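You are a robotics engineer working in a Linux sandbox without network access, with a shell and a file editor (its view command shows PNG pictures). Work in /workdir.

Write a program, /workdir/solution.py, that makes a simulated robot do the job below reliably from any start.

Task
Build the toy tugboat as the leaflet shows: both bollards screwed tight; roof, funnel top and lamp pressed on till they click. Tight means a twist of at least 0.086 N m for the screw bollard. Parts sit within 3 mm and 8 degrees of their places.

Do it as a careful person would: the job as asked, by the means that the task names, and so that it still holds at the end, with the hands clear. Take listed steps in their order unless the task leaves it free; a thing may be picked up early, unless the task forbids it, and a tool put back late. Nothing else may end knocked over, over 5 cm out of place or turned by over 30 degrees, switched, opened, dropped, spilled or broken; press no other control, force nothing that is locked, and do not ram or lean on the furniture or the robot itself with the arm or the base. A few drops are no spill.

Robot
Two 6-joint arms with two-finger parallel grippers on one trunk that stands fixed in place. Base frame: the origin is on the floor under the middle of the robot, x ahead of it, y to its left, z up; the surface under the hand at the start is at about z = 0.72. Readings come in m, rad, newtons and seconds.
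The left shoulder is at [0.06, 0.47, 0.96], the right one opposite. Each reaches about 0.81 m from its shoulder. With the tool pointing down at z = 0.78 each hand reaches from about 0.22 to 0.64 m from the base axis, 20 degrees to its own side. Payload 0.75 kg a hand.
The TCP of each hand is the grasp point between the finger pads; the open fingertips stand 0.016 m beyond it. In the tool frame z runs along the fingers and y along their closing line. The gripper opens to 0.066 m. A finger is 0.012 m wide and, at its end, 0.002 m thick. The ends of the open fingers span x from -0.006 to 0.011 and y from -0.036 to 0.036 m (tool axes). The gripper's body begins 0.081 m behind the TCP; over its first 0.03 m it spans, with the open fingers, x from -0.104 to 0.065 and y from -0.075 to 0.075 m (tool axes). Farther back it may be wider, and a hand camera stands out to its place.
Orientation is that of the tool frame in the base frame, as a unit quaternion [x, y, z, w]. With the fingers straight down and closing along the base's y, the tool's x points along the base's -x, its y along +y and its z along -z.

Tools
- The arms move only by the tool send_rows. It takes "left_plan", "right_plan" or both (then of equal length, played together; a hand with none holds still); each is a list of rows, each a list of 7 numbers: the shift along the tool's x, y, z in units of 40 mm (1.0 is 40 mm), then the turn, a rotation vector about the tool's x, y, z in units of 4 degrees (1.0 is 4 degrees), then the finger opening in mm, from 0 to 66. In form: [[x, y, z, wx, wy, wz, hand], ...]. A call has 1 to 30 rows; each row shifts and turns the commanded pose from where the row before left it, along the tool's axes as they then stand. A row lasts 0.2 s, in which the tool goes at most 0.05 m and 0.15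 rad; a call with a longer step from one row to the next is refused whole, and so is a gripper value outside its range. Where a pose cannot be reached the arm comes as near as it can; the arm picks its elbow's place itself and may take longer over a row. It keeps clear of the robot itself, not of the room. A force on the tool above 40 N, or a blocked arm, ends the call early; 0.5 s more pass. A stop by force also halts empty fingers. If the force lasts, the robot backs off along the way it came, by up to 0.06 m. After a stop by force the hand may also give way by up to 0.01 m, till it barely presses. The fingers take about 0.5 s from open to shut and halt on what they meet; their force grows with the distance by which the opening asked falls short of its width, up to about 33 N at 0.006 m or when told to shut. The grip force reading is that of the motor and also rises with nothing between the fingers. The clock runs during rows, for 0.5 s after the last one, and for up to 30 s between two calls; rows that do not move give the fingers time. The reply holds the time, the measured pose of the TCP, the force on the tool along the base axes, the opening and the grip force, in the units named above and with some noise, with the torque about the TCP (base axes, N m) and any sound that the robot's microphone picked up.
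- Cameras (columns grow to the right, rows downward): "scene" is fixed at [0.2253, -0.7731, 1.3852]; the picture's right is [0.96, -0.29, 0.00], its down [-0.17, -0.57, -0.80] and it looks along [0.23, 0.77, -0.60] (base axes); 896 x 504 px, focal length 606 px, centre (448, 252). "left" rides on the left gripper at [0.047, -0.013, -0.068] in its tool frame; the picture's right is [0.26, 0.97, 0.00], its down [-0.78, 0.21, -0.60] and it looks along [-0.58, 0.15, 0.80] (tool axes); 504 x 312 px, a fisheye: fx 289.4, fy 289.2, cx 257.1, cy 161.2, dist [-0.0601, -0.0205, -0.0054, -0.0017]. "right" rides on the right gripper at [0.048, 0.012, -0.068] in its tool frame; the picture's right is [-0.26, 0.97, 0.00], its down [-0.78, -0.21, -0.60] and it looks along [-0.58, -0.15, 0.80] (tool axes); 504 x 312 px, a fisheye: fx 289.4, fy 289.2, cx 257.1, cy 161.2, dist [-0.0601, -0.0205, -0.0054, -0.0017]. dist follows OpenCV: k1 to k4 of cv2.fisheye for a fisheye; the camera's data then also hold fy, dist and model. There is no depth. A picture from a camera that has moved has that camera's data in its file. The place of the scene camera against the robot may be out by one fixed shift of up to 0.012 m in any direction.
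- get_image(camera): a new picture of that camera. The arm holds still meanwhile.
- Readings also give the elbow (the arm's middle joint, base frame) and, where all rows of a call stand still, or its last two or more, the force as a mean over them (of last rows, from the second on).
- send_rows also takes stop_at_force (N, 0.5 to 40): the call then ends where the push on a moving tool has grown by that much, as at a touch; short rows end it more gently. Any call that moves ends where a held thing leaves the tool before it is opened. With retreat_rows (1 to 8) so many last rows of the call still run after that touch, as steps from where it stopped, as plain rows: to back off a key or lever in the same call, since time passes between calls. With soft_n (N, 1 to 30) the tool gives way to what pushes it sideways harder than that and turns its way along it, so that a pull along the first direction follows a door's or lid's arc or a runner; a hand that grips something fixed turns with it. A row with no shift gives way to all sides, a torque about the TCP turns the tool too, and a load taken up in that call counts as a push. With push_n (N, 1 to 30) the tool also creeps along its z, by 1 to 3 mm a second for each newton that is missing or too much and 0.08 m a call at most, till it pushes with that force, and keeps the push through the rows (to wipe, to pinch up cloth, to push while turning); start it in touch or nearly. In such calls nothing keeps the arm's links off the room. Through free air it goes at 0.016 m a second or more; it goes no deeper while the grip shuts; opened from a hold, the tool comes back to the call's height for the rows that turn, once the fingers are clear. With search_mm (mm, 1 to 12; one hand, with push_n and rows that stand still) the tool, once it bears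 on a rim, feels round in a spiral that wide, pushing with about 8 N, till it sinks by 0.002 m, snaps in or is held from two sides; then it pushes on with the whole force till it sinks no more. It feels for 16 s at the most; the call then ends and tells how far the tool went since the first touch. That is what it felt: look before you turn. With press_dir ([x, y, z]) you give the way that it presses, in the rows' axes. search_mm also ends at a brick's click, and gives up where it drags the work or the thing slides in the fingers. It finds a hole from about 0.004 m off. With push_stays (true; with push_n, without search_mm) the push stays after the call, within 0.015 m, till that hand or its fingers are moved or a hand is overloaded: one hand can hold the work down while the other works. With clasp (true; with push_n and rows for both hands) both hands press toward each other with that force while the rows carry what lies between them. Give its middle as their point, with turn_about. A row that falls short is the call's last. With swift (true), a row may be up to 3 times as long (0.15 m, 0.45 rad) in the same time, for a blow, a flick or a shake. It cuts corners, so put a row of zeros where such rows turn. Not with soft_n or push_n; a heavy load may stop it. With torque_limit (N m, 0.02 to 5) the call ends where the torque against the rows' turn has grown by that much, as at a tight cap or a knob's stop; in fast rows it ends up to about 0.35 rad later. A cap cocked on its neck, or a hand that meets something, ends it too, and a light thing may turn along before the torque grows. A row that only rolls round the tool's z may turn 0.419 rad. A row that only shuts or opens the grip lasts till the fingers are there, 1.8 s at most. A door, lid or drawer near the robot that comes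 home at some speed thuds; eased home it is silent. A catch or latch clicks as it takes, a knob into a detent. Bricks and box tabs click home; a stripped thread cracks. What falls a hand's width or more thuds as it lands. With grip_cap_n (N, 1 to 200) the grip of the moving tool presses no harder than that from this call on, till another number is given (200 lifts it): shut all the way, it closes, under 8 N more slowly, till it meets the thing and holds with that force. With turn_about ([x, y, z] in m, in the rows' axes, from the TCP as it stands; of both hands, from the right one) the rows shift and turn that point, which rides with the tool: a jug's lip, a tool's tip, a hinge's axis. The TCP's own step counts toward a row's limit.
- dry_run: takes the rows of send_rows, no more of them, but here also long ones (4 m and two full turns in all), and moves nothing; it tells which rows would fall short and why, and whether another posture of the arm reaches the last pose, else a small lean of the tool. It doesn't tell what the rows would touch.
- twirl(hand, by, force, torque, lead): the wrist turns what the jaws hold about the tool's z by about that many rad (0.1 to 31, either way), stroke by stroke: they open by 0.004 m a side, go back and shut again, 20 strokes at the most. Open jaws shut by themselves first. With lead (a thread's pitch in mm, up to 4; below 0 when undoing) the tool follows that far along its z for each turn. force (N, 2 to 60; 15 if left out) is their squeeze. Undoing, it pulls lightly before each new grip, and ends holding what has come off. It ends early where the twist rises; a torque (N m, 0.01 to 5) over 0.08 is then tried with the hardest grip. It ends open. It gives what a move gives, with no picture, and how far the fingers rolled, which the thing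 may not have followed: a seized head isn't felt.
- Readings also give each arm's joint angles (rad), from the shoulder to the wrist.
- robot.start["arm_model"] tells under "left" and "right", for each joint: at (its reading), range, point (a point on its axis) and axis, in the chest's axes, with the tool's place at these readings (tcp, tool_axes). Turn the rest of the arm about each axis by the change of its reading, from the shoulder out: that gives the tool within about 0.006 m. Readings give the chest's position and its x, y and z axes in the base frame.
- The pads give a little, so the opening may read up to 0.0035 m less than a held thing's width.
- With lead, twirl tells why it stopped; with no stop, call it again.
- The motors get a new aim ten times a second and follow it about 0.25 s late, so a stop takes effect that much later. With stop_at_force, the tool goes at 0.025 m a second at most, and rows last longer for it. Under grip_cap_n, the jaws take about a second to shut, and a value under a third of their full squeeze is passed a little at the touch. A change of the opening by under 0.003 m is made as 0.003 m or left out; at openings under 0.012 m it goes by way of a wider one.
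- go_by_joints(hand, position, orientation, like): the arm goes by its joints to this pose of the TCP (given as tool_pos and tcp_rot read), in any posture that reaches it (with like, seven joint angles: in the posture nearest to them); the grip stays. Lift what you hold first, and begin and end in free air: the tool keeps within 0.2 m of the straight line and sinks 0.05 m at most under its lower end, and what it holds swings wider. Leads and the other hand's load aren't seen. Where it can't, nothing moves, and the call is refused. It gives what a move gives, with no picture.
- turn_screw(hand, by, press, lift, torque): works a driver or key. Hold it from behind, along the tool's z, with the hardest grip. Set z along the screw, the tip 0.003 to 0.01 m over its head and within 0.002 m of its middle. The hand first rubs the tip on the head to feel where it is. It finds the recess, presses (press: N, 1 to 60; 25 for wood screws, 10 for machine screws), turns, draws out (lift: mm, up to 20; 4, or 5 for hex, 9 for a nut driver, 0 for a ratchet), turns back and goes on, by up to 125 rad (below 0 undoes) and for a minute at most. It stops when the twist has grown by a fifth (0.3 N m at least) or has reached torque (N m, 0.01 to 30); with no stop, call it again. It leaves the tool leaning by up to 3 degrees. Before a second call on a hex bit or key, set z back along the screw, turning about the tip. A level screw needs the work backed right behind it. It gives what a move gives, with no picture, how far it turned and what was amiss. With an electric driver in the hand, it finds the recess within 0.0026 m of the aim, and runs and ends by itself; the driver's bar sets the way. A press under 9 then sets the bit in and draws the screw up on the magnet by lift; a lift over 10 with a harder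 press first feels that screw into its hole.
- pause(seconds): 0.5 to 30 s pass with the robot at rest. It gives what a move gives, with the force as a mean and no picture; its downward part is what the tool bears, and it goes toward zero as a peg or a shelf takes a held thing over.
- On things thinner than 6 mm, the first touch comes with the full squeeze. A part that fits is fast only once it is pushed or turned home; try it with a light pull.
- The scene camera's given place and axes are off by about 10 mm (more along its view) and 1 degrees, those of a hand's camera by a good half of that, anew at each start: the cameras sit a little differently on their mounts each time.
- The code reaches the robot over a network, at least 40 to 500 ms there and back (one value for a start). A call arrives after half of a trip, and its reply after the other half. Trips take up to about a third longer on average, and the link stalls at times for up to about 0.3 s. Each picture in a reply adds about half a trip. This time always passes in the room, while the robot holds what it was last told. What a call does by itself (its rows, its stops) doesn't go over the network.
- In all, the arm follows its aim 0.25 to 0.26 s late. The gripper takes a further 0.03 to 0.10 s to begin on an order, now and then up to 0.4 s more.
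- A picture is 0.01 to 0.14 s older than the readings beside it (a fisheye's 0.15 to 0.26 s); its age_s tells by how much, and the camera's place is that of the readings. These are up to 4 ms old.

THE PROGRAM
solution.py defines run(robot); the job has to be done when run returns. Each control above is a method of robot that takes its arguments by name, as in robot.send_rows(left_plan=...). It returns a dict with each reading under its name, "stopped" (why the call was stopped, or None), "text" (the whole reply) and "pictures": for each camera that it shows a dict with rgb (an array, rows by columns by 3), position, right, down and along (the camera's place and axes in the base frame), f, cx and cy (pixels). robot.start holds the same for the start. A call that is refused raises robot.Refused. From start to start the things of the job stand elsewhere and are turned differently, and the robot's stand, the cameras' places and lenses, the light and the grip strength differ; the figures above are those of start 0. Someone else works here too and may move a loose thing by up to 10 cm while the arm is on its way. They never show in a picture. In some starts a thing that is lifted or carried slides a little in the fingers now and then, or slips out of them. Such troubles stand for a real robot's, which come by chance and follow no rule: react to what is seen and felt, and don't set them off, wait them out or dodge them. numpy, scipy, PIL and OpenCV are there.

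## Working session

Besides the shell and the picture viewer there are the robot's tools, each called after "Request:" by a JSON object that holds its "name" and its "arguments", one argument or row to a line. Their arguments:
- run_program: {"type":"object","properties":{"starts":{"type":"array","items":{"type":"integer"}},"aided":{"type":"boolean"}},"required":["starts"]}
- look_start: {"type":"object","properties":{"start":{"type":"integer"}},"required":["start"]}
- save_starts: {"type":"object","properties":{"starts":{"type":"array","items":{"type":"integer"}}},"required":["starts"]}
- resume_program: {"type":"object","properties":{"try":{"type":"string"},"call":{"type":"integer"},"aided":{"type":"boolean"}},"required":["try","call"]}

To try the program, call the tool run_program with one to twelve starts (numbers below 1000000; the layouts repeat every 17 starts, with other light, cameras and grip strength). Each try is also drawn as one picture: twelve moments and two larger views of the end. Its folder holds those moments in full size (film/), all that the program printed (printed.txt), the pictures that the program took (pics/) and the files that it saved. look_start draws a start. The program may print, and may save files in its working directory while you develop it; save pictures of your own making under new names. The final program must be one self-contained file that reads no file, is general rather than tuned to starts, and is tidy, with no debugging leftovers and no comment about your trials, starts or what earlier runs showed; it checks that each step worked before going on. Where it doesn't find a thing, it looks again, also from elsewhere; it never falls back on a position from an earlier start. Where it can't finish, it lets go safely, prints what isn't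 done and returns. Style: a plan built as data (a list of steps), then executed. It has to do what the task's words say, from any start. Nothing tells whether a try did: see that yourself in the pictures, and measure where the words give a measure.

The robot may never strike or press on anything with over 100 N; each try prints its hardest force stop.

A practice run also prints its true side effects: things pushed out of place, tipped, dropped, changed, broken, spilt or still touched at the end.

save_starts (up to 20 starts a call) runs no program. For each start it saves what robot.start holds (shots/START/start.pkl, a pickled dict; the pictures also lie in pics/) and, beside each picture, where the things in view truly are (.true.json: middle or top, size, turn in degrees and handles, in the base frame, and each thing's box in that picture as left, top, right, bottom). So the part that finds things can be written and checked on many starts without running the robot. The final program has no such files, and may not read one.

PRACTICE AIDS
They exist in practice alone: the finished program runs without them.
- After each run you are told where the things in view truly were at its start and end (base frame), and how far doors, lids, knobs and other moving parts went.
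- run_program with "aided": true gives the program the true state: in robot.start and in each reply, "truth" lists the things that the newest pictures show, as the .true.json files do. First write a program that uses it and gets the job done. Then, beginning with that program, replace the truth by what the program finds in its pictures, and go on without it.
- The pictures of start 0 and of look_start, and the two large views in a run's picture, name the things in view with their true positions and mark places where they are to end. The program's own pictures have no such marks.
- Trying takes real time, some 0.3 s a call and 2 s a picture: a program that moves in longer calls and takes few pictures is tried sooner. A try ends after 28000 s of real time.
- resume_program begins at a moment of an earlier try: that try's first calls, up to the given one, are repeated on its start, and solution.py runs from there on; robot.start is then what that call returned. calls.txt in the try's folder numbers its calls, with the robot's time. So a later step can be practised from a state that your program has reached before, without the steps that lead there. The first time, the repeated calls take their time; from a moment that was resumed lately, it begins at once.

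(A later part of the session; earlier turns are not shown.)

```bash
cd /workdir && cat src/plan.py
```

```text
from bench import *
# ---------------------------------------------------------------- choosing grips

FINGER_TOLL = np.array([np.inf, 14, 6, 2, 0.7, 0.2, 0])
PALM_TOLL = np.array([np.inf, np.inf, 30, 10, 4, 1, 0])
RELAY_TOLL, CRAMPED, SWING_STEP = 7.0, 10.0, 0.13
STROKES = ((40 * MM, 7 * MM, 0.0), (40 * MM, 5 * MM, 1.5), (22 * MM, 3.3 * MM, 5.0))
FINGER_END = np.concatenate([np.linspace(*FINGERS[1].vertices[edge], 100) for edge in FINGERS[1].edges[FINGERS[1].sharp]])
FINGER_END = FINGER_END[np.unique(np.round(FINGER_END / (0.5 * MM)), axis=0, return_index=True)[1]]
FINGER_END = FINGER_END[FINGER_END[:, 2] > 0]
PUSH_TURNS = np.array([tool_turn(yaw, tilt) @ rot_z(roll) for yaw in np.radians(range(-70, 71, 10))
                       for tilt in np.radians(range(0, 66, 5)) for roll in np.radians(range(-180, 180, 15))])
PICK_GAP, RELEASE_GAP, PICK_RISE = 4 * MM, 2 * MM, 30 * MM


def strain(arm, tools):
    """The toll for holding the tool in some poses; it grows near the ends of the joints' travel and near poses that failed."""
    joints = arm.joints_at(tools)
    near = np.stack([(joints[..., 1] - 1.12) / 0.11, (0.75 - joints[..., 2]) / 0.39, (0.7 - joints[..., 4]) / 0.44,
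                     (joints[..., 4] - 1.7) / 0.4, (np.abs(joints[..., 3]) - 1.3) / 1.1, (np.abs(joints[..., 5]) - 2.2) / 0.75], -1)
    toll = 4 * (np.maximum(near, 0) ** 2).sum(-1) + 3 * (1 + tools[..., 2, 2]) + 0.05 * joints[..., 5] ** 2
    for pose in arm.shunned:
        close = np.linalg.norm(tools[..., :2, 3] - pose[:2, 3], axis=-1) < 0.02
        toll += 4 * close * np.exp(-((tools[..., :3, :3] - pose[:3, :3]) ** 2).sum((-1, -2)) / 0.2)
    return np.where(((joints > JOINT_LOW) & (joints < JOINT_HIGH)).all(-1), toll, np.inf)


class Grips:
    """Ways to hold a part: poses of the tool in the part's frame, each with a width and a toll."""

    def __init__(self, kind, given=None):
        given = given or [(tool, pinch.width, pinch.toll) for pinch in kind.pinches for tool in pinch.tools]
        self.kind, self.twins = kind, np.array(kind.twins)
        self.tools, self.widths, self.tolls = map(np.array, zip(*given))

    def possible(self, pose):
        """The pairs of a twin and a grip in which the hand comes from above and keeps clear of the part itself."""
        part = Part(self.kind, frame(rot=pose[:3, :3]))
        tools = part.pose @ self.twins[:, None] @ self.tools
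        twin, grip = np.nonzero((tools[..., 2, 2] < -0.2) & (np.abs(tools[..., 2, 1]) < 0.12))
        alone, toll = Ground([part], floor=-1, corner=(-0.17, -0.17), size=(340, 340)), self.tolls[grip].astype(float)
        for width in np.unique(self.widths[grip]):
            some, opening = self.widths[grip] == width, width + 2 * PICK_GAP
            poses = tools[twin[some], grip[some]]
            palm = np.concatenate([PALM_POINTS, PALM_POINTS * (1, -1, 1), paired(KNUCKLE_POINTS, opening)])
            toll[some] += PALM_TOLL[alone.room(poses, palm)] + np.where(alone.room(poses, paired(FINGER_POINTS, opening)), 0, np.inf)
        keep = np.isfinite(toll)
        return twin[keep], grip[keep], toll[keep]


class Station:
    """A part's pose, with the least toll and the best twin for each arm and grip there."""

    def __init__(self, arms, grips, pose, rise=PICK_RISE, gap=PICK_GAP, possible=None):
        self.arms, self.grips, self.pose, self.gap = arms, grips, pose, gap
        self.twin, self.grip, toll = possible or grips.possible(pose)
        self.tools = pose @ grips.twins[self.twin] @ grips.tools[self.grip]
        self.tolls = np.array([toll + (strain(arm, self.tools) + strain(arm, lifted(self.tools, rise))) / 2 for arm in arms])

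    def among(self, ground):
        """Add the toll for coming near other things."""
        for arm, tolls in zip(self.arms, self.tolls):
            for width in np.unique(self.grips.widths):
                some, opening = np.isfinite(tolls) & (self.grips.widths[self.grip] == width), width + 2 * self.gap
                tolls[some] += FINGER_TOLL[ground.room(self.tools[some], paired(FINGER_POINTS, opening))]
                some &= np.isfinite(tolls)
                tolls[some] += PALM_TOLL[ground.room(self.tools[some], palm_points(arm, opening))]
        return self

    @property
    def least(self):
        least = np.full((len(self.arms), len(self.grips.tools)), np.inf)
        for row, tolls in zip(least, self.tolls):
            np.minimum.at(row, self.grip, tolls)
        return least

    def best_twin(self, arm, grip):
        return self.grips.twins[self.twin[np.where(self.grip == grip, self.tolls[arm], np.inf).argmin()]]


class Move:
    """One carry of a part: by which arm, in which grip, and to which spot on the board if not to its seat."""

    def __init__(self, part, start, end, relay=None, extra=0.0):
        tolls = start.least + end.least
        arm, grip = np.unravel_index(tolls.argmin(), tolls.shape)
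        self.part, self.relay, self.toll = part, relay, tolls.min() + extra
        if np.isfinite(self.toll):
            self.arm, self.width = start.arms[arm], start.grips.widths[grip]
            self.tool = start.best_twin(arm, grip) @ start.grips.tools[grip]


def free_spots(bench, ground, kind, rest):
    """Poses in which a part, lying as in `rest`, can be put down on the board with room around it."""
    on_end = abs(rest[2, 2]) > 0.9
    yaws = np.radians(np.arange(0, 360 / kind.repeats if on_end else 360, 30))
    rest = frame(rot=rest[:3, :3])
    rest = shifted(rest, -UP * carry(rest, kind.shape.vertices)[:, 2].min())
    places = [frame((x, y, 0), rot_z(yaw)) for x in np.arange(-0.28, 0.281, 0.035) for y in np.arange(-0.15, 0.151, 0.03) for yaw in yaws]
    places = np.array(places) @ rest
    corners = np.array(list(np.ndindex(2, 2, 2))) * (kind.shape.high - kind.shape.low) + kind.shape.low
    placed = corners @ places[:, :3, :3].transpose(0, 2, 1) + places[:, None, :3, 3]
    poses = bench.board.pose @ places[(np.abs(placed[..., :2]) < BOARD.shape.high[:2] - 8 * MM).all((1, 2))]
    return poses[ground.room(lifted(poses, 0.014), kind.shape.skin(7 * MM)) == AMPLE]


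def best_spot(bench, ground, grips, arms, rests, toll_of, limit=np.inf):
    """The spot on the board for which `toll_of` its station is least."""
    stations = []
    for rest in rests:
        possible = grips.possible(rest)
        stations += [Station(arms, grips, pose, possible=possible) for pose in free_spots(bench, ground, grips.kind, rest)]
    bounds, best = [toll_of(station) for station in stations], (limit, None)
    for index in np.argsort(bounds)[:60]:
        if bounds[index] < best[0] - 0.5:
            best = min(best, (toll_of(stations[index].among(ground)), stations[index]), key=lambda pair: pair[0])
    return best[1]


def pick_toll(bench, part, ground):
    return Station(bench.arms, Grips(part.kind), part.pose).among(ground).least.min()


def plan_move(bench, part, seat, rise, coming=()):
    """The best next move of a part toward its seat: straight there, or to a spot where it can be gripped anew.

    With parts that are `coming` before it, the move is to a spot that they leave within reach."""
    grips, ground, arms = Grips(part.kind), bench.ground(part), bench.arms
    later = bench.ground(part, coming=coming) if coming else ground
    start, end = Station(arms, grips, part.pose).among(ground), Station(arms, grips, seat, rise, RELEASE_GAP).among(later)
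    move, first, last = Move(part, start, end, extra=np.inf if coming else 0.0), start.least, end.least
    limit = move.toll - RELAY_TOLL
    if limit > first.min() + last.min() + 1:
        rests = [rest for rest in part.kind.rests if rest[2, 2] > 0.9 or abs(rest[2, 2]) < 0.5 and not part.upright]
        for onward in (lambda least: (least + last).min(), lambda least: 50 + np.minimum(least.min(1), 9).sum()):
            spot = best_spot(bench, later, grips, arms, rests, lambda spot: (spot.least + first).min() + onward(spot.least), limit)
            if spot is not None:
                return Move(part, start, spot, spot.pose, RELAY_TOLL + onward(spot.least))
    return move


def push_ends(bench, part, coming):
    """The shifts along the board that take a part to where it can be gripped, with their tolls, the best first."""
    ground, later, grips = bench.ground(part), bench.ground(part, coming=coming), Grips(part.kind)
    skin, ends = part.shape.skin(4 * MM), []
    poses = [spun(part.pose, turn, part.middle) for turn in ((0,) if part.kind.repeats == ROUND and part.upright else (-0.25, 0.25))]
    possible = [grips.possible(pose) for pose in poses]

    def toll_at(shift, ground):
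        return max(Station(bench.arms, grips, shifted(pose, shift), possible=ways).among(ground).least.min()
                   for pose, ways in zip(poses, possible))

    for way in (rot_z(angle)[:, 0] for angle in np.radians(range(0, 360, 10))):
        before = np.inf
        for length in np.arange(0.02, 0.17, 0.015):
            room = ground.room(np.array([shifted(part.pose, way * gone + UP * 3 * MM) for gone in np.arange(0, length, 0.005)]), skin)
            on_board = np.abs(carry(inverse(bench.board.pose), part.middle + way * length)) < BOARD.shape.high - 0.01
            if room.min() < min(room[0], 3) or not on_board[:2].all():
                break
            toll = toll_at(way * length, later)
            if coming and toll > RELAY_TOLL:
                toll = min(toll, toll_at(way * length, ground) + RELAY_TOLL)
            ends.append((max(toll, min(before, toll + 10)) + 40 * length, way * length))
            if max(toll, before) < 3:
                break
            before = toll
    return sorted((end for end in ends if np.isfinite(end[0])), key=lambda end: end[0])


class Stroke:
    """The best way for a fingertip to push a part a little way along the board, or to draw it by its hollow.

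    The tip goes `depth` below the part's top. A finger that leans over the part would ride up on it."""

    def __init__(self, arms, ground, part, shift, depth, limit):
        self.shift, self.depth, self.toll, self.arm = shift, depth, limit, None
        self.ground, self.alone = ground, Ground([part], floor=-1, corner=part.middle[:2] - 0.17, size=(340, 340))
        way, middle = unit(shift), np.append(part.middle[:2], part.top - depth)
        rear = middle + way * (((carry(part.pose, part.shape.vertices) - middle) @ way).min() - 2.5 * MM)
        for arm, side in ((arm, side) for side in (0, -1, 1) for arm in arms):
            opening, turns = abs(side) * WIDE_OPEN, rot_z(arm.bearing(middle)) @ PUSH_TURNS
            ends = paired(FINGER_END, opening)
            ends = ends[ends[:, 1] * side >= 0]
            turns = turns[arm.reaches(frames(middle - turns @ ends.mean(0), turns))]
            rise, ahead = turns[:, 2] @ ends.T, way @ turns @ ends.T
            lowest = rise.min(1)
            rise -= lowest[:, None]
            below, level, above = (np.where(rise < depth + more * MM, ahead, -1) for more in (-1.5, 0, 1.5))
            overhang = 10 * np.maximum((above.max(1) - below.max(1)) / (3 * MM) - 0.3, 0) ** 2
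            self.weigh(arm, opening, turns, ends[level.argmax(1)], rear - np.outer(lowest, UP), overhang, 0.0)
            if part.upright and part.kind.hollow and depth < 4 * MM:
                tips = (rise < depth) @ ends / (rise < depth).sum(1, keepdims=True)
                spare = part.kind.hollow - 2 * MM - (np.linalg.norm(ends - tips[:, None], axis=2) * (rise < depth)).max(1)
                spots = middle + np.outer(spare / 2, way) - np.outer(lowest, UP)
                self.weigh(arm, opening, turns, tips, spots, np.where(spare > 0, overhang + 1, np.inf), depth + MM)

    def weigh(self, arm, opening, turns, tips, spots, extra, dip):
        """Try turns of the tool, each with a tip over a spot and the tool's origin at the height of that spot."""
        tools = frames(spots - (turns @ tips[..., None])[..., 0] * (1, 1, 0), turns)
        tolls, fingers = np.zeros(len(tools)), paired(FINGER_POINTS, opening)
        for poses in (tools, tools + frame(self.shift) - np.eye(4)):
            toll = np.maximum(strain(arm, poses), strain(arm, lifted(poses, PICK_RISE))) + extra + (opening > 0)
            for table, points in ((FINGER_TOLL, fingers), (PALM_TOLL, palm_points(arm, opening))):
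                some = np.maximum(toll, tolls) < self.toll
                toll[some] += table[self.ground.room(poses[some], points)]
            tolls = np.maximum(tolls, toll)
        some = np.flatnonzero(tolls < self.toll)
        some = some[self.alone.room(lifted(tools[some], dip), fingers) > 0]
        if len(some):
            best = some[tolls[some].argmin()]
            self.toll, self.arm, self.opening, self.tool, self.tip = tolls[best], arm, opening, tools[best], tips[best]
            self.extra = extra[best], dip  #DEV


def plan_push(bench, part, coming=()):
    """The first of the strokes that take a part to where it can be gripped, or None."""
    ground, ends, best = bench.ground(part), push_ends(bench, part, coming), (np.inf, None)
    for first, depth, extra in STROKES:
        for end_toll, shift in ends[:8]:
            length, strokes = np.linalg.norm(shift), []
            stops = np.array([0, *np.linspace(min(first, length), length, int(max(length - first, 0) / STROKES[0][0] + 1.9))]) / length
            for start, stop in zip(stops, stops[1:]):
                there = Part(part.kind, shifted(part.pose, shift * start))
                strokes.append(Stroke(bench.arms, ground, there, shift * (stop - start), depth, best[0] - end_toll - extra - 0.5))
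                if strokes[-1].arm is None:
                    break
            else:
                best = end_toll + extra + max(stroke.toll for stroke in strokes), strokes[0]
    return best[1]


def plan_swing(arms, ground, centre, opening):
    """The longest clockwise swing of a hand round an upright line: the arm, and its poses at steps of SWING_STEP."""
    swings = []
    for arm, tilt in ((arm, tilt) for arm in arms for tilt in np.radians(range(-20, 56, 5))):
        yaws = arm.bearing(centre) + np.arange(np.pi, -np.pi, -SWING_STEP)
        poses = np.array([frame(centre, tool_turn(yaw, tilt)) @ frame(-PAD) for yaw in yaws])
        tolls = np.maximum(strain(arm, poses), strain(arm, lifted(poses, PICK_RISE)))
        free = np.flatnonzero(tolls < 6)
        free = free[(ground.room(poses[free], paired(FINGER_POINTS, opening)) > 3) & (ground.room(poses[free], palm_points(arm, opening)) > 4)]
        for good in (free[tolls[free] < limit] for limit in (1.5, 2.5, 4, 6)):
            for run in np.split(good, np.flatnonzero(np.diff(good) > 1) + 1):
                spare = max(len(run) - int(np.pi / SWING_STEP), 0) // 2
                run = run[spare:len(run) - spare]
                if len(run) > 6:
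                    swings.append((len(run) * np.cos(tilt) - 3 * tolls[run].max(), arm, poses[run]))
    if not swings:
        raise Setback("no hand can swing round the bollard")
    return max(swings, key=lambda swing: swing[0])[1:]
```

```bash
cd /workdir && cat src/work.py
```

```text
from steps import *
# ---------------------------------------------------------------- picking and placing

STANDING = np.array([3 * MM, 0.4 * MM, 0.2 * MM, 0.012, 0.006, 0.012])
STEADY = np.array([0.3 * MM, 0.3 * MM, 0.4 * MM, 0.012, 0.008, 0.012])
SLIPPING = np.array([1 * MM, 0.3 * MM, 3 * MM, 0.012, 0.06, 0.012])
SEATED = np.array([1.5 * MM] * 3 + [0.03, 0.03, 0.05])
ON_STUD = np.array([0.7 * MM, 0.7 * MM, 4 * MM, 0.01, 0.01, 0.01])
FIRM, THREAD, SCREW_GRIP, SCREW_GAP = 0.13, 1.25 * MM / (2 * np.pi), 20, 5 * MM
PRESSES = (8, 13, 18, 24, 30, 37, 45, 53)
CENTRE = np.zeros((1, 3))


class Hand:
    """The arm at work, the part that it holds, and the pose that it is steering for."""

    def __init__(self, bench):
        self.bench, self.arm, self.part = bench, None, None
        self.hold, self.width, self.share = np.eye(4), 0.0, 0.0
        self.goal, self.marks, self.owed = np.eye(4), CENTRE, 0.0

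    @property
    def load(self):
        return carry(self.hold, self.part.shape.skin(5 * MM)) if self.part else NOTHING

    @property
    def points(self):
        return np.concatenate([hand_points(self.arm, self.width if self.part else self.arm.grip), self.load])

    @property
    def aside(self):
        return self.arm.offset(self.goal, self.marks)[0]

    @property
    def height(self):
        return self.arm.offset(self.goal, self.marks)[1]

    @property
    def emptied(self):
        return self.part is not None and self.arm.opening < self.width - 4 * MM

    def find_in_hand(self, shot, spread, starts):
        """The best fit of the held part from some starts, each a shift across the fingers, a shift down and a pitch."""
        tool, part = self.arm.pose, self.part
        pad = frame(carry(tool, PAD), tool_turn(np.arctan2(-tool[0, 1], tool[1, 1]), 0))
        company, found = around(self.bench.parts, part), []
        for across, down, pitch in starts:
            part.pose = pad @ frame((across * MM, 0, down * MM), rot_y(pitch)) @ inverse(pad) @ tool @ self.hold
            share = fit([shot], company, [part], spread, (8, 5, 3, 2) if len(starts) > 1 else (3, 2), pad, True)[0]
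            moved = step_of(inverse(pad) @ part.pose @ inverse(tool @ self.hold) @ pad)
            found.append((share - 0.01 * np.linalg.norm(moved / (MM, MM, MM, 0.05, 0.05, 0.05)), inverse(tool) @ part.pose))
            found[-1] += (moved,)  #DEV
        note('    in hand', len(starts), *max(found, key=lambda trial: trial[0])[::2])  #DEV
        return max(found, key=lambda trial: trial[0])[:2]

    def look(self, *doubtful, **options):
        """Take a picture; a part in the hand is found anew in it."""
        arm, part = self.arm, self.part
        if not part:
            return self.bench.look(arm, *doubtful, **options)
        if self.emptied:
            raise Setback(f"the {part.kind.name} has slipped out")
        part.pose = arm.pose @ self.hold
        shot = self.bench.look(arm, part, *doubtful, **options)
        if not self.share:
            self.share, self.hold = self.find_in_hand(shot, STANDING, [(across, 0, 0) for across in (0, -2.5, 2.5)])
        else:
            share, hold = self.find_in_hand(shot, STEADY, [(0, 0, 0)])
            if share < max(self.share - 0.12, 0.4):
                starts = [(0, 0, 0), (0, 4, 0), (0, -4, 0), (3, 0, 0), (-3, 0, 0), (0, 0, 0.15), (0, 0, -0.15)]
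                share, hold = max((share + 0.05, hold), self.find_in_hand(shot, SLIPPING, starts), key=lambda trial: trial[0])
            self.hold = hold
        part.pose = arm.pose @ self.hold
        note('  look', shot.quality, 'trim', step_of(inverse(arm.pose) @ arm.trim @ arm.pose), 'host', shot.moved, shot)  #DEV
        return shot

    def confirm(self, part, spread=NEARBY * (0.5, 0.5, 1, 1, 1, 0.3)):
        """See that a part is where it is thought to be, and correct its place."""
        before = part.pose  #DEV
        shot = self.look(part)
        worth, count = merit([shot], self.bench.parts, part, spread, (12, 8, 5, 3, 2))
        note('  look', shot.quality, 'trim', step_of(inverse(self.arm.pose) @ self.arm.trim @ self.arm.pose), 'part', (worth, count), step_of(inverse(before) @ part.pose), shot.moved, shot)  #DEV
        if worth < LIKELY and count > 25:
            self.bench.lose(part)
            raise Setback(f"the {part.kind.name} is not where it was")

    def face(self, part, *eyes):
        """Bring a camera before a part, from another side than some eyes; tells whether one can get there."""
        ground = self.bench.ground()
        for arm in (self.arm, *self.bench.arms):
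            joints = arm and viewpoint(arm, ground, part.middle, max(0.16, 1.5 * part.shape.radius), eyes, 0.85)
            if joints is not None:
                self.arm, arm.grip = arm, WIDE_OPEN
                self.bench.travel(arm, joints, ground)
                return True
        return False

    def sits(self, part, place, short, above=0.0):
        """Find a part that is in its place, `short` of it or where it was left; tells whether it sits, or is up to `above` higher."""
        bench, left, shots = self.bench, part.pose, [self.look(part)]
        for slack in (1.0, 1.4):
            seat, trials = place(), []
            for part.pose in (seat, lifted(seat, short), left):
                trials.append((merit(shots, bench.parts, part, SEATED)[0], part.pose))
            worth, part.pose = max(trials, key=lambda trial: trial[0])
            aside, height, turn = part.misfit(seat)
            note('  sits?', np.array([t[0] for t in trials]) * 100, aside / MM, height / MM, np.degrees(turn), shots[-1].moved, shots[-1])  #DEV
            if worth * slack > 0.8 and max(aside, height - above, -height) < 1.8 * MM * slack and turn < 0.07 * slack:
                return True
            if slack == 1 and self.face(part, shots[0].camera[:3, 3]):
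                shots.append(self.look(part))
        if worth < LIKELY:
            bench.lose(part)
        return False

    def clearance(self, goal, ground, least):
        """How far above a pose the hand and its load are clear of everything, as far as the arm reaches."""
        heights = np.arange(least, 0.12, 0.005)
        poses = np.array([lifted(goal, height) for height in heights])
        count = max(int(np.cumprod(self.arm.reaches(poses)).sum()), 1)
        return heights[ground.room(poses[:count], self.points).argmax()]

    def vantage(self, goal, ground, height):
        """A pose above the goal, drawn back so that the camera sees where the fingers are going."""
        above, tilt = lifted(goal, height), np.pi - lean(goal)
        backward = unit(-goal[:3, 2] * (1, 1, 0)) * min(height * np.tan(max(tilt - 0.25, 0)), 0.04) * (goal[2, 0] < 0)
        for share in (1, 0.5):
            poses = np.array([shifted(above, backward * share * k) for k in (0, 0.5, 1)])
            room = ground.room(poses, self.points)
            if self.arm.reaches(poses).all() and room.min() == room[0]:
                return poses[-1]
        return above

    def opening_for(self, pose, width, ground):
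        """The opening that leaves the fingers about as much room on their outer sides as toward a part between them."""
        openings = np.minimum(width + 2 * np.array([2.5, 4, 6, 8]) * MM, WIDE_OPEN)
        rooms = [ground.room(pose[None], paired(FINGER_POINTS, opening))[0] for opening in openings]
        return openings[np.minimum((openings - width) / 2, np.array([0, 1, 2, 3, 5, 8, 8])[rooms] * MM).argmax()]

    def approach(self, goal, least):
        """Go to where the camera sees a goal from above; gives the height over the goal."""
        ground = self.bench.ground(self.part)
        height = self.clearance(goal, ground, least)
        joints = self.arm.joints_at(self.vantage(goal, ground, height))
        if not np.isfinite(joints).all():
            raise Setback(f"the {self.arm.side} arm is too short")
        self.bench.travel(self.arm, joints, ground, self.load)
        return height

    def come_down(self, goal, marks, start, end):
        """Go over the goal at one height and straight down to another."""
        self.goal, self.marks, self.owed = goal, marks, 0.0
        self.arm.follow(self.arm.lines(lifted(goal, start), lifted(goal, end)), settle=3 if self.part else 1)

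    def steer(self, drop=0.0, circle=0.0):
        """Steer for the goal, and keep count of how far the arm has fallen short on its way down: that is how hard it pushes."""
        before = self.height
        self.arm.steer(self.goal, self.marks, drop, circle)
        sunk = max(before - self.height, 0)
        self.owed = max(drop - sunk + self.owed * (sunk < max(0.6 * drop, 1.5 * MM)), 0)
        note('    steer', drop / MM, circle / MM, (carry(self.arm.pose, self.marks) - carry(self.goal, self.marks)).mean(0) / MM, self.aside / MM, 'owed', self.owed / MM, 'F', self.arm.force)  #DEV

    def centre(self, within, times=3):
        for _ in range(times):
            if self.aside > within:
                self.steer()

    def lower(self, height, give=5 * MM, stride=10 * MM, guided=-1.0):
        """Go down till the marks are at a height over their places, or till the arm is held up by `give`.

        Below the height `guided` the seat leads the part, and the goal gives way to it."""
        before = self.height
        for _ in range(40):
            gap, sunk, before = self.height - height, before - self.height, self.height
            if gap < 0.7 * MM or self.owed > give + (sunk > 2 * MM) * (stride - give - 1.5 * MM):
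                break
            self.steer(np.clip(gap - self.owed, 1.5 * MM, stride - self.owed))
            if self.height < guided:
                self.goal = shifted(self.goal, (carry(self.arm.pose, self.marks) - carry(self.goal, self.marks)).mean(0) * (0.3, 0.3, 0))

    def rise(self, least=25 * MM):
        """Go straight up till all is clear, and back to where the place just left shows."""
        arm, start, ground = self.arm, self.arm.pose, self.bench.ground(self.part)
        height = self.clearance(start, ground, least)
        try:
            path = arm.lines(lifted(start, height), self.vantage(start, ground, height), pace=0.7)
        except Setback:
            path = arm.path_to(arm.joints, raised(arm, arm.joints, start[2, 3] + height), 0.5)
        arm.follow(path, free=False, settle=0 if self.part else 2)

    def take(self, move):
        arm, part = move.arm, move.part
        self.arm, arm.grip = arm, self.opening_for(part.pose @ move.tool, move.width, self.bench.ground(part))
        height = self.approach(part.pose @ move.tool, PICK_RISE)
        self.confirm(part)
        goal = part.pose @ move.tool
        arm.shunned.append(goal)
        self.come_down(goal, PAD + np.outer((-0.5, 0.5), (0, move.width, 0)), height, min(part.top - carry(goal, PAD)[2] + 8 * MM, height - 10 * MM))
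        self.centre(max((arm.grip - move.width) / 4, 1.5 * MM))
        self.lower(MM)
        self.centre(1.5 * MM, 1)
        if self.height > 3 * MM:
            raise Setback(f"the fingers did not get down beside the {part.kind.name}")
        arm.set_grip(0, grip_cap_n=200)
        note('  gripped', arm.opening / MM, move.width / MM, self.aside / MM, self.height / MM)  #DEV
        if not -5 * MM < arm.opening - move.width < 2 * MM:
            raise Setback(f"the fingers did not close on the {part.kind.name}")
        seen = carry(inverse(arm.pose) @ goal, PAD)
        self.part, self.width, self.share = part, arm.opening + MM, 0.0
        self.hold = frame((seen[0], 0, seen[2])) @ frame(-PAD) @ inverse(move.tool)
        self.look(spread=DRIFT / 2)
        self.rise(PICK_RISE)
        arm.shunned.pop()

    @property
    def grips(self):
        return Grips(self.part.kind, [(inverse(self.hold), self.width, 0)])

    def bring(self, place, depth, marks, host=None):
        """Hold the part just over its place; gives a function that takes aim anew from a fresh picture."""
        station = Station([self.arm], self.grips, place(), depth + 0.012, RELEASE_GAP).among(self.bench.ground(self.part))
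        if not np.isfinite(station.least.min()):
            raise Setback(f"the {self.part.kind.name} cannot be placed as it is held")
        twin = station.best_twin(0, 0)

        def take_aim(spread=DRIFT / 2):
            self.look(spread=spread, host=host)
            self.goal, self.marks = place() @ twin @ inverse(self.hold), carry(self.hold @ inverse(twin), marks)

        height = self.approach(place() @ twin @ inverse(self.hold), depth + 0.025)
        take_aim(DRIFT)
        self.come_down(self.goal, self.marks, height, depth + 9 * MM)
        take_aim()
        return take_aim

    def insert(self, step, take_aim):
        """Lower the part into its seat, feeling round for the way in wherever it is held up; tells whether it went in."""
        self.centre(1.2 * MM)
        self.lower(step.depth + 2.5 * MM)
        self.centre(1.0 * MM, 1)
        for count in range(10):
            self.lower(step.rests - 3 * MM, 3 * MM, 5 * MM, step.depth - 3 * MM)
            if self.height < step.rests + (min(2.5 * MM, (step.depth - step.rests) / 2) if count else 0.7 * MM):
                return self.aside < 6 * MM
            if count % 3 == 2:
                take_aim()
            elif count > 5:
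                self.goal = shifted(self.goal, rot_z(2.4 * count) @ (2 * MM, 0, 0))
            self.steer(max(4.5 * MM - self.owed, MM * (self.owed < 7 * MM)), min(3 + count, 7) * MM)
        return False

    def press(self):
        """Push the part down ever harder, till it clicks."""
        arm, clicks, start = self.arm, self.arm.link.clicks, self.arm.pose
        for force in PRESSES:
            arm.push(start, self.marks.mean(0), force)
            note('  press', force, self.height / MM, self.aside / MM, arm.force, str({k: v for k, v in arm.link.reply.items() if not k.startswith(('left', 'right', 'chest', 'pictures', 'text', 'truth', 'clock', 'stopped'))}))  #DEV
            if arm.link.clicks > clicks or self.height < -6 * MM:
                break

    def put(self, step, place, host):
        """Put the held part in its place and, if that is asked, press it on; tells whether all went well."""
        clicks, take_aim = self.arm.link.clicks, self.bring(place, step.depth, step.marks, host)
        for again in range(3):
            if again:
                self.come_down(self.goal, self.marks, step.depth + 9 * MM, step.depth + 9 * MM)
                take_aim()
            went_in = self.insert(step, take_aim)
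            if step.fasten == "press":
                if self.arm.link.clicks == clicks and self.height < step.depth + 2 * MM and self.aside < 4 * MM:
                    self.press()
                went_in = self.arm.link.clicks > clicks
            note('  put', went_in, self.height / MM, self.aside / MM)  #DEV
            if went_in or self.height < step.depth - 4 * MM and self.aside < 4 * MM and (again or step.fasten != "press"):
                return went_in
            self.arm.ease_off()
        self.arm.shunned.append(self.goal)
        raise Setback(f"the {self.part.kind.name} did not go in")

    def let_go(self):
        arm, part = self.arm, self.part
        arm.ease_off()
        part.pose, self.part = arm.pose @ self.hold, None
        arm.set_grip(self.opening_for(arm.pose, self.width, self.bench.ground(part)))
        note('  opened', arm.opening / MM, arm.grip / MM, (arm.pose @ self.hold - part.pose)[:3, 3] / MM)  #DEV
        self.rise()

    def set_down(self, pose):
        part = self.part
        self.bring(lambda: pose, 0.0, CENTRE)
        self.lower(-3 * MM, 2.5 * MM, 5 * MM)
        if self.height > 4.5 * MM:
            raise Setback(f"something is in the way of the {part.kind.name}")
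        self.let_go()
        resting = self.goal @ self.hold
        part.pose = shifted(resting, (part.middle - carry(resting, part.shape.middle)) * (1, 1, 0))
        self.confirm(part)

    def put_away(self):
        """Put the held part on a free spot of the board, upright if the grip allows it."""
        part, here = self.part, self.arm.pose[:3, 3]
        for rests in (part.kind.rests[:1], part.kind.rests[1:]):
            spot = best_spot(self.bench, self.bench.ground(part), self.grips, [self.arm], rests,
                             lambda spot: spot.least.min() + 10 * np.linalg.norm(spot.pose[:3, 3] - here))
            if spot is not None:
                return self.set_down(spot.pose)
        self.goal, self.marks, self.owed = lifted(self.arm.pose, -0.3), PAD[None], 0.0
        self.lower(0.0, 3 * MM, 8 * MM)
        self.let_go()
        self.bench.lose(part)

    def recover(self):
        """After a setback: get clear of the work, with an empty hand."""
        arm = self.arm
        if arm is None:
            return
        arm.ease_off()
        if self.emptied:
            self.bench.lose(self.part, carry(arm.pose, PAD))
            self.part = None
        if not self.part and arm.grip == 0:
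            arm.set_grip(arm.opening + 6 * MM)
        if self.bench.ground(self.part).room(arm.pose[None], self.points)[0] < AMPLE:
            self.rise()
        if self.part:
            self.put_away()

    def push(self, part, stroke):
        """Move a part along the board with a fingertip, without bearing down on it, and find it again."""
        self.arm, stroke.arm.grip, before = stroke.arm, stroke.opening, part.middle
        height = self.approach(stroke.tool, PICK_RISE)
        self.confirm(part)
        self.come_down(shifted(stroke.tool, part.middle - before), stroke.tip[None], height, stroke.depth + 8 * MM)
        self.centre(1.2 * MM)
        self.lower(0.0, 3 * MM, 5 * MM)
        self.arm.ease_off()
        start = lifted(self.goal, max(self.height, 0))
        path = self.arm.joints_at(np.array([shifted(start, stroke.shift * part) for part in eased(7)]))
        if np.isfinite(path).all():
            self.arm.follow(path, free=False)
        note('  pushed', start[2, 3] / MM - self.goal[2, 3] / MM, (self.arm.pose - shifted(self.goal, stroke.shift))[:3, 3] / MM, self.arm.force)  #DEV
        self.bench.lose(part, part.middle + stroke.shift)
        self.rise(PICK_RISE)
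        self.bench.seek()

    def screw(self, part, seat):
        """Turn a bollard down its stud stroke by stroke, till a twist of FIRM stops the hand, and does so again in a new grip."""
        pinch = part.kind.pinches[0]
        opening = pinch.width + 2 * SCREW_GAP
        arm, swing = plan_swing(self.bench.arms, self.bench.ground(part), carry(seat, pinch.point), opening)
        self.arm, arm.grip = arm, opening
        arm.shunned.append(swing[0])
        height = self.approach(swing[0], PICK_RISE)
        self.confirm(part, ON_STUD)
        to_go, stopped = max(part.pose[2, 3] - seat[2, 3], 0) / THREAD, False
        note('  screw', arm.side, len(swing), np.degrees(np.arccos(-swing[0][2, 2])), step_of(inverse(seat) @ part.pose), 'to go', to_go)  #DEV
        swing[:, :2, 3] += part.pose[:2, 3] - seat[:2, 3]
        self.come_down(swing[0], PAD[None], height, to_go * THREAD + 15 * MM)
        self.centre(1.5 * MM)
        while to_go > -5 * np.pi:
            poses = lifted(swing[:6] if stopped else swing, max(to_go - 1, 0) * THREAD)
            self.goal, self.owed = poses[0], 0.0
            self.lower(2 * MM)
            self.centre(2 * MM, 2)
            arm.set_grip(0, grip_cap_n=SCREW_GRIP)
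            if abs(arm.opening - pinch.width) > 2.5 * MM or self.height > 4.5 * MM:
                raise Setback("the fingers did not close on the bollard")
            before, stopped = stopped, arm.turn(poses[1:], FIRM)
            at = np.linalg.norm(poses[:, :3, :3] - arm.pose[:3, :3], axis=(1, 2)).argmin()
            to_go -= at * SWING_STEP
            note('    stroke', at, 'to go', to_go, stopped, arm.twist, np.array(arm.offset(poses[at], self.marks)) / MM, arm.opening / MM, arm.force)  #DEV
            arm.ease_off()
            arm.set_grip(opening)
            arm.get_in_step()
            part.pose = lifted(seat, max(to_go, 0) * THREAD)
            if before and stopped:
                arm.shunned.pop()
                return self.rise()
            arm.follow(arm.joints_at(poses[list(range(at, -1, -1)) + [0]]), free=False)
        raise Setback("the bollard did not come tight")
```

```bash
cd /workdir && cat src/job.py && cat dev/harness.py && cat build.py && cat dev/sub.py
```

```text
from work import *
# ---------------------------------------------------------------- the job

TRIES = 7


class Job:
    """Works through the plan, and keeps count of the parts that are fitted."""

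    def __init__(self, robot):
        self.link = Link(robot)
        self.bench = Bench(self.link)
        self.hand, self.fitted, self.astray = Hand(self.bench), {}, []

    @property
    def undone(self):
        return [step for step in STEPS if self.fitted.get(step.name) not in self.bench.parts]

    def seat(self, step):
        return self.fitted[step.host].pose @ step.offset

    def persist(self, name, action, *arguments):
        """Do something, and after a setback get clear and take it up anew."""
        for count in range(TRIES):
            try:
                if count:
                    self.hand.recover()
                return action(*arguments)
            except Setback as trouble:
                note('!! setback', name, str(trouble))  #DEV
                print(f"{name}: {trouble}")
        raise Setback(f"{name} keeps going wrong")

    def survey(self):
        self.bench.survey()
        self.fitted["hull"] = self.bench.hull

    def shift(self, part, move, coming=()):
        """Make a planned move, but push a part that is too hemmed in for it; tells whether the part is now in the hand."""
        bench, hand = self.bench, self.hand
        stroke = plan_push(bench, part, coming) if pick_toll(bench, part, bench.ground(part)) > CRAMPED else None
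        if stroke:
            note(part.kind.name, 'push', stroke.arm.side, np.degrees(np.pi - lean(stroke.tool)), stroke.tip / MM, stroke.shift / MM, 'toll', stroke.toll, 'at', (carry(stroke.tool, stroke.tip) - part.middle) / MM)  #DEV
            hand.push(part, stroke)
        elif np.isfinite(move.toll):
            note(part.kind.name, move.arm.side, 'tilt', np.degrees(np.arctan2(-(part.pose @ move.tool)[2, 0], -(part.pose @ move.tool)[2, 2])), 'toll', move.toll, 'relay' * (move.relay is not None))  #DEV
            hand.take(move)
            if move.relay is not None:
                hand.set_down(move.relay)
        elif not coming:
            raise Setback(f"there is no way to grip the {part.kind.name}")
        return hand.part is part

    def clear_the_way(self):
        """Move the parts that would be hard to reach by the time they are needed."""
        bench, built = self.bench, {"hull": self.bench.hull}
        for index, step in enumerate(STEPS):
            seat, coming = built[step.host].pose @ step.offset, list(built.values())
            used = [part for part in bench.parts if not part.fitted and all(part.kind is not later.kind for later in STEPS[index:])]
            for _ in range(9):
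                bench.seek()
                tolls = {part: pick_toll(bench, part, bench.ground(part, *used, coming=coming)) for part in bench.loose(step.kind)}
                for part in [part for part, toll in tolls.items() if toll > 6][:2]:
                    if tolls[part] > min(pick_toll(bench, part, bench.ground(part)) + 4, CRAMPED):
                        self.shift(part, plan_move(bench, part, seat, step.depth + 0.015, coming), coming)
                        break
                else:
                    break
            built[step.name] = Part(step.kind, seat)

    def fetch(self, step):
        """Get a part for a step into the hand, in a grip that suits its seat."""
        bench = self.bench
        for _ in range(8):
            bench.seek(everywhere=not bench.loose(step.kind))
            moves = [plan_move(bench, part, self.seat(step), step.depth + 0.015) for part in bench.loose(step.kind)]
            if not moves:
                raise Setback(f"no {step.kind.name} is to be seen")
            move = min(moves, key=lambda move: move.toll)
            if self.shift(move.part, move):
                return move.part
        raise Setback(f"the {step.kind.name} cannot be gripped the right way")

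    def sits(self, part, step, fastened=False):
        """Look whether a part is in its seat; one that has yet to be screwed down may be on its way there."""
        above = step.rests * (step.fasten == "screw" and not fastened)
        return self.hand.sits(part, lambda: self.seat(step), above or min(step.depth, 5 * MM), above)

    def in_place(self, step):
        """The part that an earlier attempt has left in the seat or let fall into it, if there is one."""
        bench, seat = self.bench, self.seat(step)
        if step.kind in bench.missing and any(np.linalg.norm((lead - seat[:3, 3])[:2]) < 0.04 for lead in bench.leads):
            bench.add(Part(step.kind, seat))
        for part in bench.loose(step.kind):
            if part.misfit(seat)[0] < 4 * MM:
                self.hand.face(part)
                if self.sits(part, step) and step.fasten != "press":
                    return part

    def carry_out(self, step):
        note('STEP', step.name)  #DEV
        hand, part = self.hand, self.in_place(step)
        if not part:
            part = self.fetch(step)
            went_in = hand.put(step, lambda: self.seat(step), self.fitted[step.host])
            hand.let_go()
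            if not self.sits(part, step):
                raise Setback(f"the {step.kind.name} does not sit in its place")
            if step.fasten == "press" and not went_in:
                raise Setback(f"the {step.kind.name} did not click")
        if step.fasten == "screw":
            hand.screw(part, self.seat(step))
            if not self.sits(part, step, True):
                raise Setback("the bollard is not right down")
        part.pose, part.fitted, self.fitted[step.name] = self.seat(step), True, part

    def inspect(self):
        """Look the boat over from both sides; a part that has left its place counts as lost."""
        bench, hand, shots = self.bench, self.hand, []
        for hand.arm in bench.arms:
            ground, eyes = bench.ground(), []
            for _ in range(2):
                joints = viewpoint(hand.arm, ground, bench.hull.pose[:3, 3] + (0, 0.02, 0.09), 0.25, eyes, 0.8)
                if joints is not None:
                    bench.travel(hand.arm, joints, ground)
                    shots.append(hand.look())
                    eyes.append(shots[-1].camera[:3, 3])
        note('inspect', *shots)  #DEV
        self.astray = []
        for step in STEPS:
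            part = self.fitted[step.name]
            seat = part.pose
            worth, count = merit(shots, bench.parts, part, SEATED)
            note('  ', step.name, worth, count, np.array(part.misfit(seat)) / (MM, MM, np.pi / 180))  #DEV
            if count > 40 and (worth < LIKELY or (np.array(part.misfit(seat)) > (3 * MM, 3 * MM, 0.14)).any()):
                hand.face(part)
                if not self.sits(part, step, True):
                    self.astray.append(step)
            part.pose = self.seat(step)

    def build(self):
        self.persist("survey", self.survey)
        self.persist("clearing the way", self.clear_the_way)
        for _ in range(2):
            for step in self.undone:
                self.persist(step.name, self.carry_out, step)
            self.persist("inspection", self.inspect)
            if not self.undone:
                break

    def wind_up(self):
        self.hand.recover()
        for arm in self.bench.arms:
            self.bench.park(arm)


def run(robot):
    job = Job(robot)
    for action in (job.build, lambda: job.persist("winding up", job.wind_up)):
        try:
            action()
        except Setback as trouble:
            print(f"Giving up: {trouble}.")
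    faults = [step.name for step in STEPS if step in job.undone + job.astray]
    print(f"Not done: {', '.join(faults)}." if faults else "The tugboat is built.")
"""dev harness: logging, overlays and state pickles"""
import sys; sys.path[:0]=['/workdir/src','/workdir/dev','/workdir']
import job as jobmod,pickle,time,os,traceback
from job import *
from rec import Rec,TimeUp
from draw import overlay
np.set_printoptions(linewidth=250,suppress=True,legacy='1.25',precision=2)
U=np.array([MM]*3+[np.pi/180]*3)
KINDS={k.name:k for k in KIT+[HULL,DECK_PLATE,BOARD]}
class H: job=None; robot=None; base=0; log=None
def fmt(x):
    if isinstance(x,Shot):
        n=H.robot.n+H.base; B=H.job.bench
        cv2.imwrite(f'o{n:04d}.jpg',overlay(x.picture,x.camera,[(p.shape,p.pose) for p in B.parts]+x.hand(),reach=2,spacing=3.0)); 
        pickle.dump(dict(side=x.arm.side,camera=x.camera,mount=x.arm.mount,opening=x.opening,parts=[(p.kind.name,p.pose) for p in B.parts]),open(f'o{n:04d}.pkl','wb'))
        return f'o{n:04d}'
    if isinstance(x,np.ndarray): return '['+' '.join(f'{v:.1f}' for v in (x/U if x.shape==(6,) else x.ravel()))+']'
    if isinstance(x,list): return '['+','.join(fmt(v) for v in x)+']'
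    if isinstance(x,tuple): return '/'.join(fmt(v) for v in x)
    if isinstance(x,(float,np.floating)): return f'{x:.2f}'
    return str(x)
def note(*a):
    H.log and H.log.write(f'{H.robot.n+H.base:4d} '+' '.join(fmt(x) for x in a)+'\n'); H.log and H.log.flush()
for m in list(sys.modules.values()):
    if getattr(m,'__file__',None) and '/workdir/src' in m.__file__: m.note=note
def save(job,tag):
    B=job.bench; P=B.parts; ix=lambda p:None if p is None else P.index(p); n=H.robot.n+H.base
    st=dict(n=n,arms=[{k:v for k,v in a.__dict__.items() if k!='link'} for a in B.arms],parts=[(p.kind.name,p.pose,p.fitted) for p in P],missing=[k.name for k in B.missing],
        hull=ix(B.hull),board=ix(B.board),leads=B.leads,done={k:ix(p) for k,p in job.fitted.items() if p in P},hand={k:v for k,v in job.hand.__dict__.items() if k not in('bench','arm','part')},arm=job.hand.arm and job.hand.arm.side,part=ix(job.hand.part))
    pickle.dump(st,open(f'state{n:04d}.pkl','wb')); note('== saved',tag)
def restore(job,path):
    st=pickle.load(open(path,'rb')); B=job.bench; H.base=st['n']
    for a,d in zip(B.arms,st['arms']): a.__dict__.update(d)
    B.parts=[Part(KINDS[k],p) for k,p,f in st['parts']]
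    for p,x in zip(B.parts,st['parts']): p.fitted=x[2]
    g=lambda i:None if i is None else B.parts[i]
    B.missing=[KINDS[k] for k in st['missing']]; B.hull,B.board=g(st['hull']),g(st['board']); B.leads=st.get('leads',[]); job.fitted={k:g(i) for k,i in st['done'].items()}
    job.hand.__dict__.update(st['hand']); job.hand.part=g(st['part']); job.hand.arm=st['arm'] and [a for a in B.arms if a.side==st['arm']][0]
def begin(robot,state=None):
    H.robot=Rec(robot); H.log=open('log.txt','w'); H.job=job=Job(H.robot)
    if state: restore(job,state)
    open('base','w').write(str(H.base))
    return job
def dev_run(robot,skip=(),limit=100,state=None,until=None):
    """the real job, but a failed step does not end it"""
    job=begin(robot,state); H.robot.limit=time.time()+limit*60; t0=time.time()
    STEPS[:]=[s for s in STEPS if not any(k in s.name for k in skip)]
    if until: del STEPS[[s.name for s in STEPS].index(until)+1:]
    real=job.persist; bad=[]
    def persist(name,action,*a):
        if state and name in('survey','clearing the way'): return
        if a and a[0].host not in job.fitted or name in bad: return
        if name=='inspection': STEPS[:]=[s for s in STEPS if s.name in job.fitted]
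        try: real(name,action,*a)
        except Exception as e:
            note('!!!! FAILED',name,str(e) if isinstance(e,Setback) else traceback.format_exc()); print('FAILED',name,repr(e)[:200]); bad.append(name)
            if name=='survey' or len(bad)>4: raise TimeUp()
            try: job.hand.recover()
            except Exception: note('!!!! recover',traceback.format_exc()); raise TimeUp()
        note('time',name,round(job.link.reply['clock']),'real',round(time.time()-t0),'cpu',round(time.process_time())); save(job,name)
    job.persist=persist
    try: job.build(); persist('winding up',job.wind_up)
    except TimeUp: print('TIME UP')
    print('undone',[s.name for s in job.undone],'astray',[s.name for s in job.astray])
"""concatenate the sources into one tidy file"""
import re,sys
ORDER='geo vis arm parts space scene bench plan steps work job'.split()
out=[open('/workdir/src/head.txt').read().rstrip('\n')+'\n']
for name in ORDER:
    lines=[l for l in open(f'/workdir/src/{name}.py').read().split('\n') if '#DEV' not in l and not re.match(r'from \w+ import \*',l)]
    out.append('\n'.join(lines).strip('\n')+'\n')
text=out[0]+out[1]+''.join('\n\n'+t for t in out[2:])
text=re.sub(r'\n{4,}','\n\n\n',text)
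open(sys.argv[1] if len(sys.argv)>1 else '/workdir/solution.py','w').write(text)
def sub(f,a,b):
    s=open('/workdir/src/'+f).read(); assert s.count(a)==1,(f,a[:80],s.count(a)); open('/workdir/src/'+f,'w').write(s.replace(a,b))
def between(f,a,b,new):
    """replace from the start of a up to the start of b"""
    s=open('/workdir/src/'+f).read(); assert s.count(a)==1,(f,a,s.count(a)); i=s.index(a); j=s.index(b,i+1) if b else len(s); open('/workdir/src/'+f,'w').write(s[:i]+new+s[j:])
```

```bash
cd /workdir && cat dev/t38.py && cat dev/t39.py && cat dev/lay.py && cat dev/t24.py && cat dev/t35.py && ls runs | tail -12
```

```text
from lay import *
print(len(FINGER_END))
for n in map(int,sys.argv[1:]):
    B=bench_of(n)
    for p in B.parts[3:]:
        if pick_toll(B,p,B.ground(p))>CRAMPED:
            for it in range(6):
                t=time.time(); k=plan_push(B,p)
                if not k: print(n,p.kind.name,'NO PUSH',len(push_ends(B,p,()))); break
                T=k.tool; j=k.arm.joints_at(T)
                print(n,p.kind.name,(p.middle[:2]*1000).round(),k.arm.side,'tilt %.0f yaw %.0f'%(np.degrees(np.pi-lean(T)),np.degrees(np.arctan2(T[1,2],T[0,2]))),'open',k.opening,'depth',k.depth,'shift',(k.shift[:2]*1000).round(),'toll %.1f'%k.toll,'over %.1f dip %.3f'%k.extra,j.round(2),'room',B.ground(p).room(T[None],paired(FINGER_POINTS,k.opening)),B.ground(p).room(T[None],palm_points(k.arm,k.opening)),'%.0fs'%(time.time()-t),flush=True)
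                p.pose=shifted(p.pose,k.shift*0.85); tl=pick_toll(B,p,B.ground(p))
                if tl<=CRAMPED: print('    pick toll %.1f'%tl); break
from lay import *
def need(g,T,pts,k=0):
    placed=pts@T[:,:3,:3].transpose(0,2,1)+(T[:,None,:3,3]-UP*g.floor)
    return (g.maps[g.cells(placed),k]-placed[...,2]).max(1)
boxes=[Shape().box(*b,'finger').done().skin(5*MM) for b in HAND_BOXES]
for n,name in((12,'funnel top'),(16,'red funnel ring'),(6,'funnel top')):
    B=bench_of(n); p=max([p for p in B.parts if p.kind.name==name],key=lambda p:p.middle[0]); g=B.ground(p); arm=B.arms[0]
    w=p.kind.pinches[0].width; o=w+0.007
    turns=np.array([tool_turn(np.radians(y),np.radians(t))@rot_z(np.radians(r)) for y in range(0,100,3) for t in range(20,70,2) for r in list(range(-45,46,5))+list(range(135,226,5))])
    pt=np.append(p.middle[:2],p.top-0.005)
    T=frames(pt-turns@PAD,turns); T=T[arm.reaches(T)]
    N=np.array([need(g,T,b*(1,arm.mirror,1)) for b in boxes]+[need(g,T,paired(KNUCKLE_POINTS,o)),need(g,T,paired(FINGER_POINTS,o))]).T*1000
    print(n,name,len(T))
    for lim in(0.05,0.12,0.2,0.3,0.45):
        ok=np.flatnonzero(np.abs(T[:,2,1])<lim); 
        for i in ok[np.argsort(N[ok].max(1))[:2]]: print('  roll<',lim,'tilt %.0f yaw %.0f roll %.0f'%(np.degrees(np.pi-lean(T[i])),np.degrees(np.arctan2(T[i,1,2],T[i,0,2])),np.degrees(np.arcsin(T[i,2,1]))),'cam',T[i,2,0].round(1),N[i].round(0),arm.joints_at(T[i]).round(2))
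"""all 17 layouts as light pickles, for offline planning"""
from harness import *
import glob
class L: pass
START=pickle.load(open('/workdir/shots/0/start.pkl','rb')); START.pop('pictures',None)
def bench_of(n):
    A,P=pickle.load(open(f'/workdir/dev/lay/{n}.pkl','rb')); link=L(); link.reply=START
    link.arms=[Arm(link,s) for s in('right','left')]
    for a in link.arms: a.base,a.zero,a.mount=A[a.side]
    B=Bench(link); B.parts=[Part(KINDS[k],p) for k,p in P]; B.missing=[]; B.hull=B.parts[0]; B.board=B.parts[2]; B.hull.fitted=B.board.fitted=True
    return B
if __name__=='__main__':
    os.makedirs('lay',exist_ok=True)
    for f in glob.glob('/workdir/runs/01[01]_start*/cal.pkl'):
        A,S,P=pickle.load(open(f,'rb')); pickle.dump((A,P),open(f"lay/{f.split('start')[1].split('/')[0]}.pkl",'wb'))
    for f in glob.glob('/workdir/runs/024_start*/state0056.pkl'):
        st=pickle.load(open(f,'rb')); pickle.dump(({a['side']:(a['base'],a['zero'],a['mount']) for a in st['arms']},[(k,p) for k,p,_ in st['parts']]),open(f"lay/{f.split('start')[1].split('/')[0]}.pkl",'wb'))
    for n in range(17):
        B=bench_of(n); inv=inverse(B.hull.pose)
        print(n,len(B.parts),np.round(B.hull.pose[:2,3],3).tolist(),[(p.kind.name,*np.round(carry(inv,p.middle)[:2]*1000).astype(int).tolist()) for p in B.parts[3:] if abs(carry(inv,p.middle)[0])<0.17 and carry(inv,p.middle)[1]>0])
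"""dry plan of whole layouts with a hand that teleports the parts"""
from lay import *
class Tele:
    def __init__(s,B,out): s.B,s.out,s.part=B,out,None
    def push(s,part,k): s.out.append(f'PUSH {part.kind.name} {k.arm.side[0]}{np.degrees(np.pi-lean(k.tool)):.0f} y{k.tip[1]*1000:.0f} toll {k.toll:.1f} off {np.linalg.norm((carry(k.tool,k.tip)-part.middle)[:2])*1000:.0f} {(k.shift[:2]*1000).round()}'); part.pose=shifted(part.pose,k.shift)
    def take(s,m):
        T=m.part.pose@m.tool; s.part=m.part
        s.last=f'{m.part.kind.name}:{m.arm.side[0]}{np.degrees(np.arctan2(-T[2,0],-T[2,2])):.0f}({m.toll:.0f})'+('*' if m.width!=m.part.kind.pinches[0].width else '')
        if m.toll>5 or m.relay is not None: s.out.append(s.last+'>'*(m.relay is not None))
    def set_down(s,pose): s.part.pose=pose; s.part=None
for n in (range(17) if len(sys.argv)<2 else map(int,sys.argv[1:])):
    B=bench_of(n); out=[]; t=time.time(); J=Job.__new__(Job); J.bench=B; J.fitted={'hull':B.hull}; J.hand=Tele(B,out)
    J.clear_the_way(); out.append(f'|{time.time()-t:.0f}s|')
    for st in STEPS:
        try: p=J.fetch(st)
        except Setback as e: out.append('FAIL '+str(e)); p=B.loose(st.kind)[0]
        p.pose=J.seat(st); p.fitted=True; J.fitted[st.name]=p; J.hand.part=None
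    print(n,B.hull.pose[:2,3].round(2),round(time.time()-t),'; '.join(out),flush=True)
from lay import *
for n in range(17):
    B=bench_of(n)
    for p in B.parts[3:]:
        g=B.ground(p); t=pick_toll(B,p,g)
        if t>5:
            G=Grips(p.kind); S=Station(B.arms,G,p.pose); raw=S.tolls.copy(); S.among(g)
            print(n,p.kind.name,(p.middle[:2]*1000).round(),'hull',(B.hull.pose[:2,3]*1000).round(),'toll %.1f'%t,'reach only',raw.min(1).round(1))
            for a in range(2):
                for i in np.argsort(S.tolls[a])[:1]:
                    if np.isfinite(S.tolls[a,i]):
                        T=S.tools[i]; o=G.widths[S.grip[i]]+2*PICK_GAP
                        print('     ',B.arms[a].side,'tilt %.0f'%np.degrees(np.pi-lean(T)),'yaw %.0f'%np.degrees(np.arctan2(T[1,2],T[0,2])),'strain %.1f'%raw[a,i],'finger',g.room(T[None],paired(FINGER_POINTS,o)),'palm',g.room(T[None],palm_points(B.arms[a],o)),B.arms[a].joints_at(T).round(2))
028_start15
028_start16
028_start6
028_start7
029_start0
029_start12
029_start13
029_start14
029_start15
029_start16
029_start6
029_start7
```

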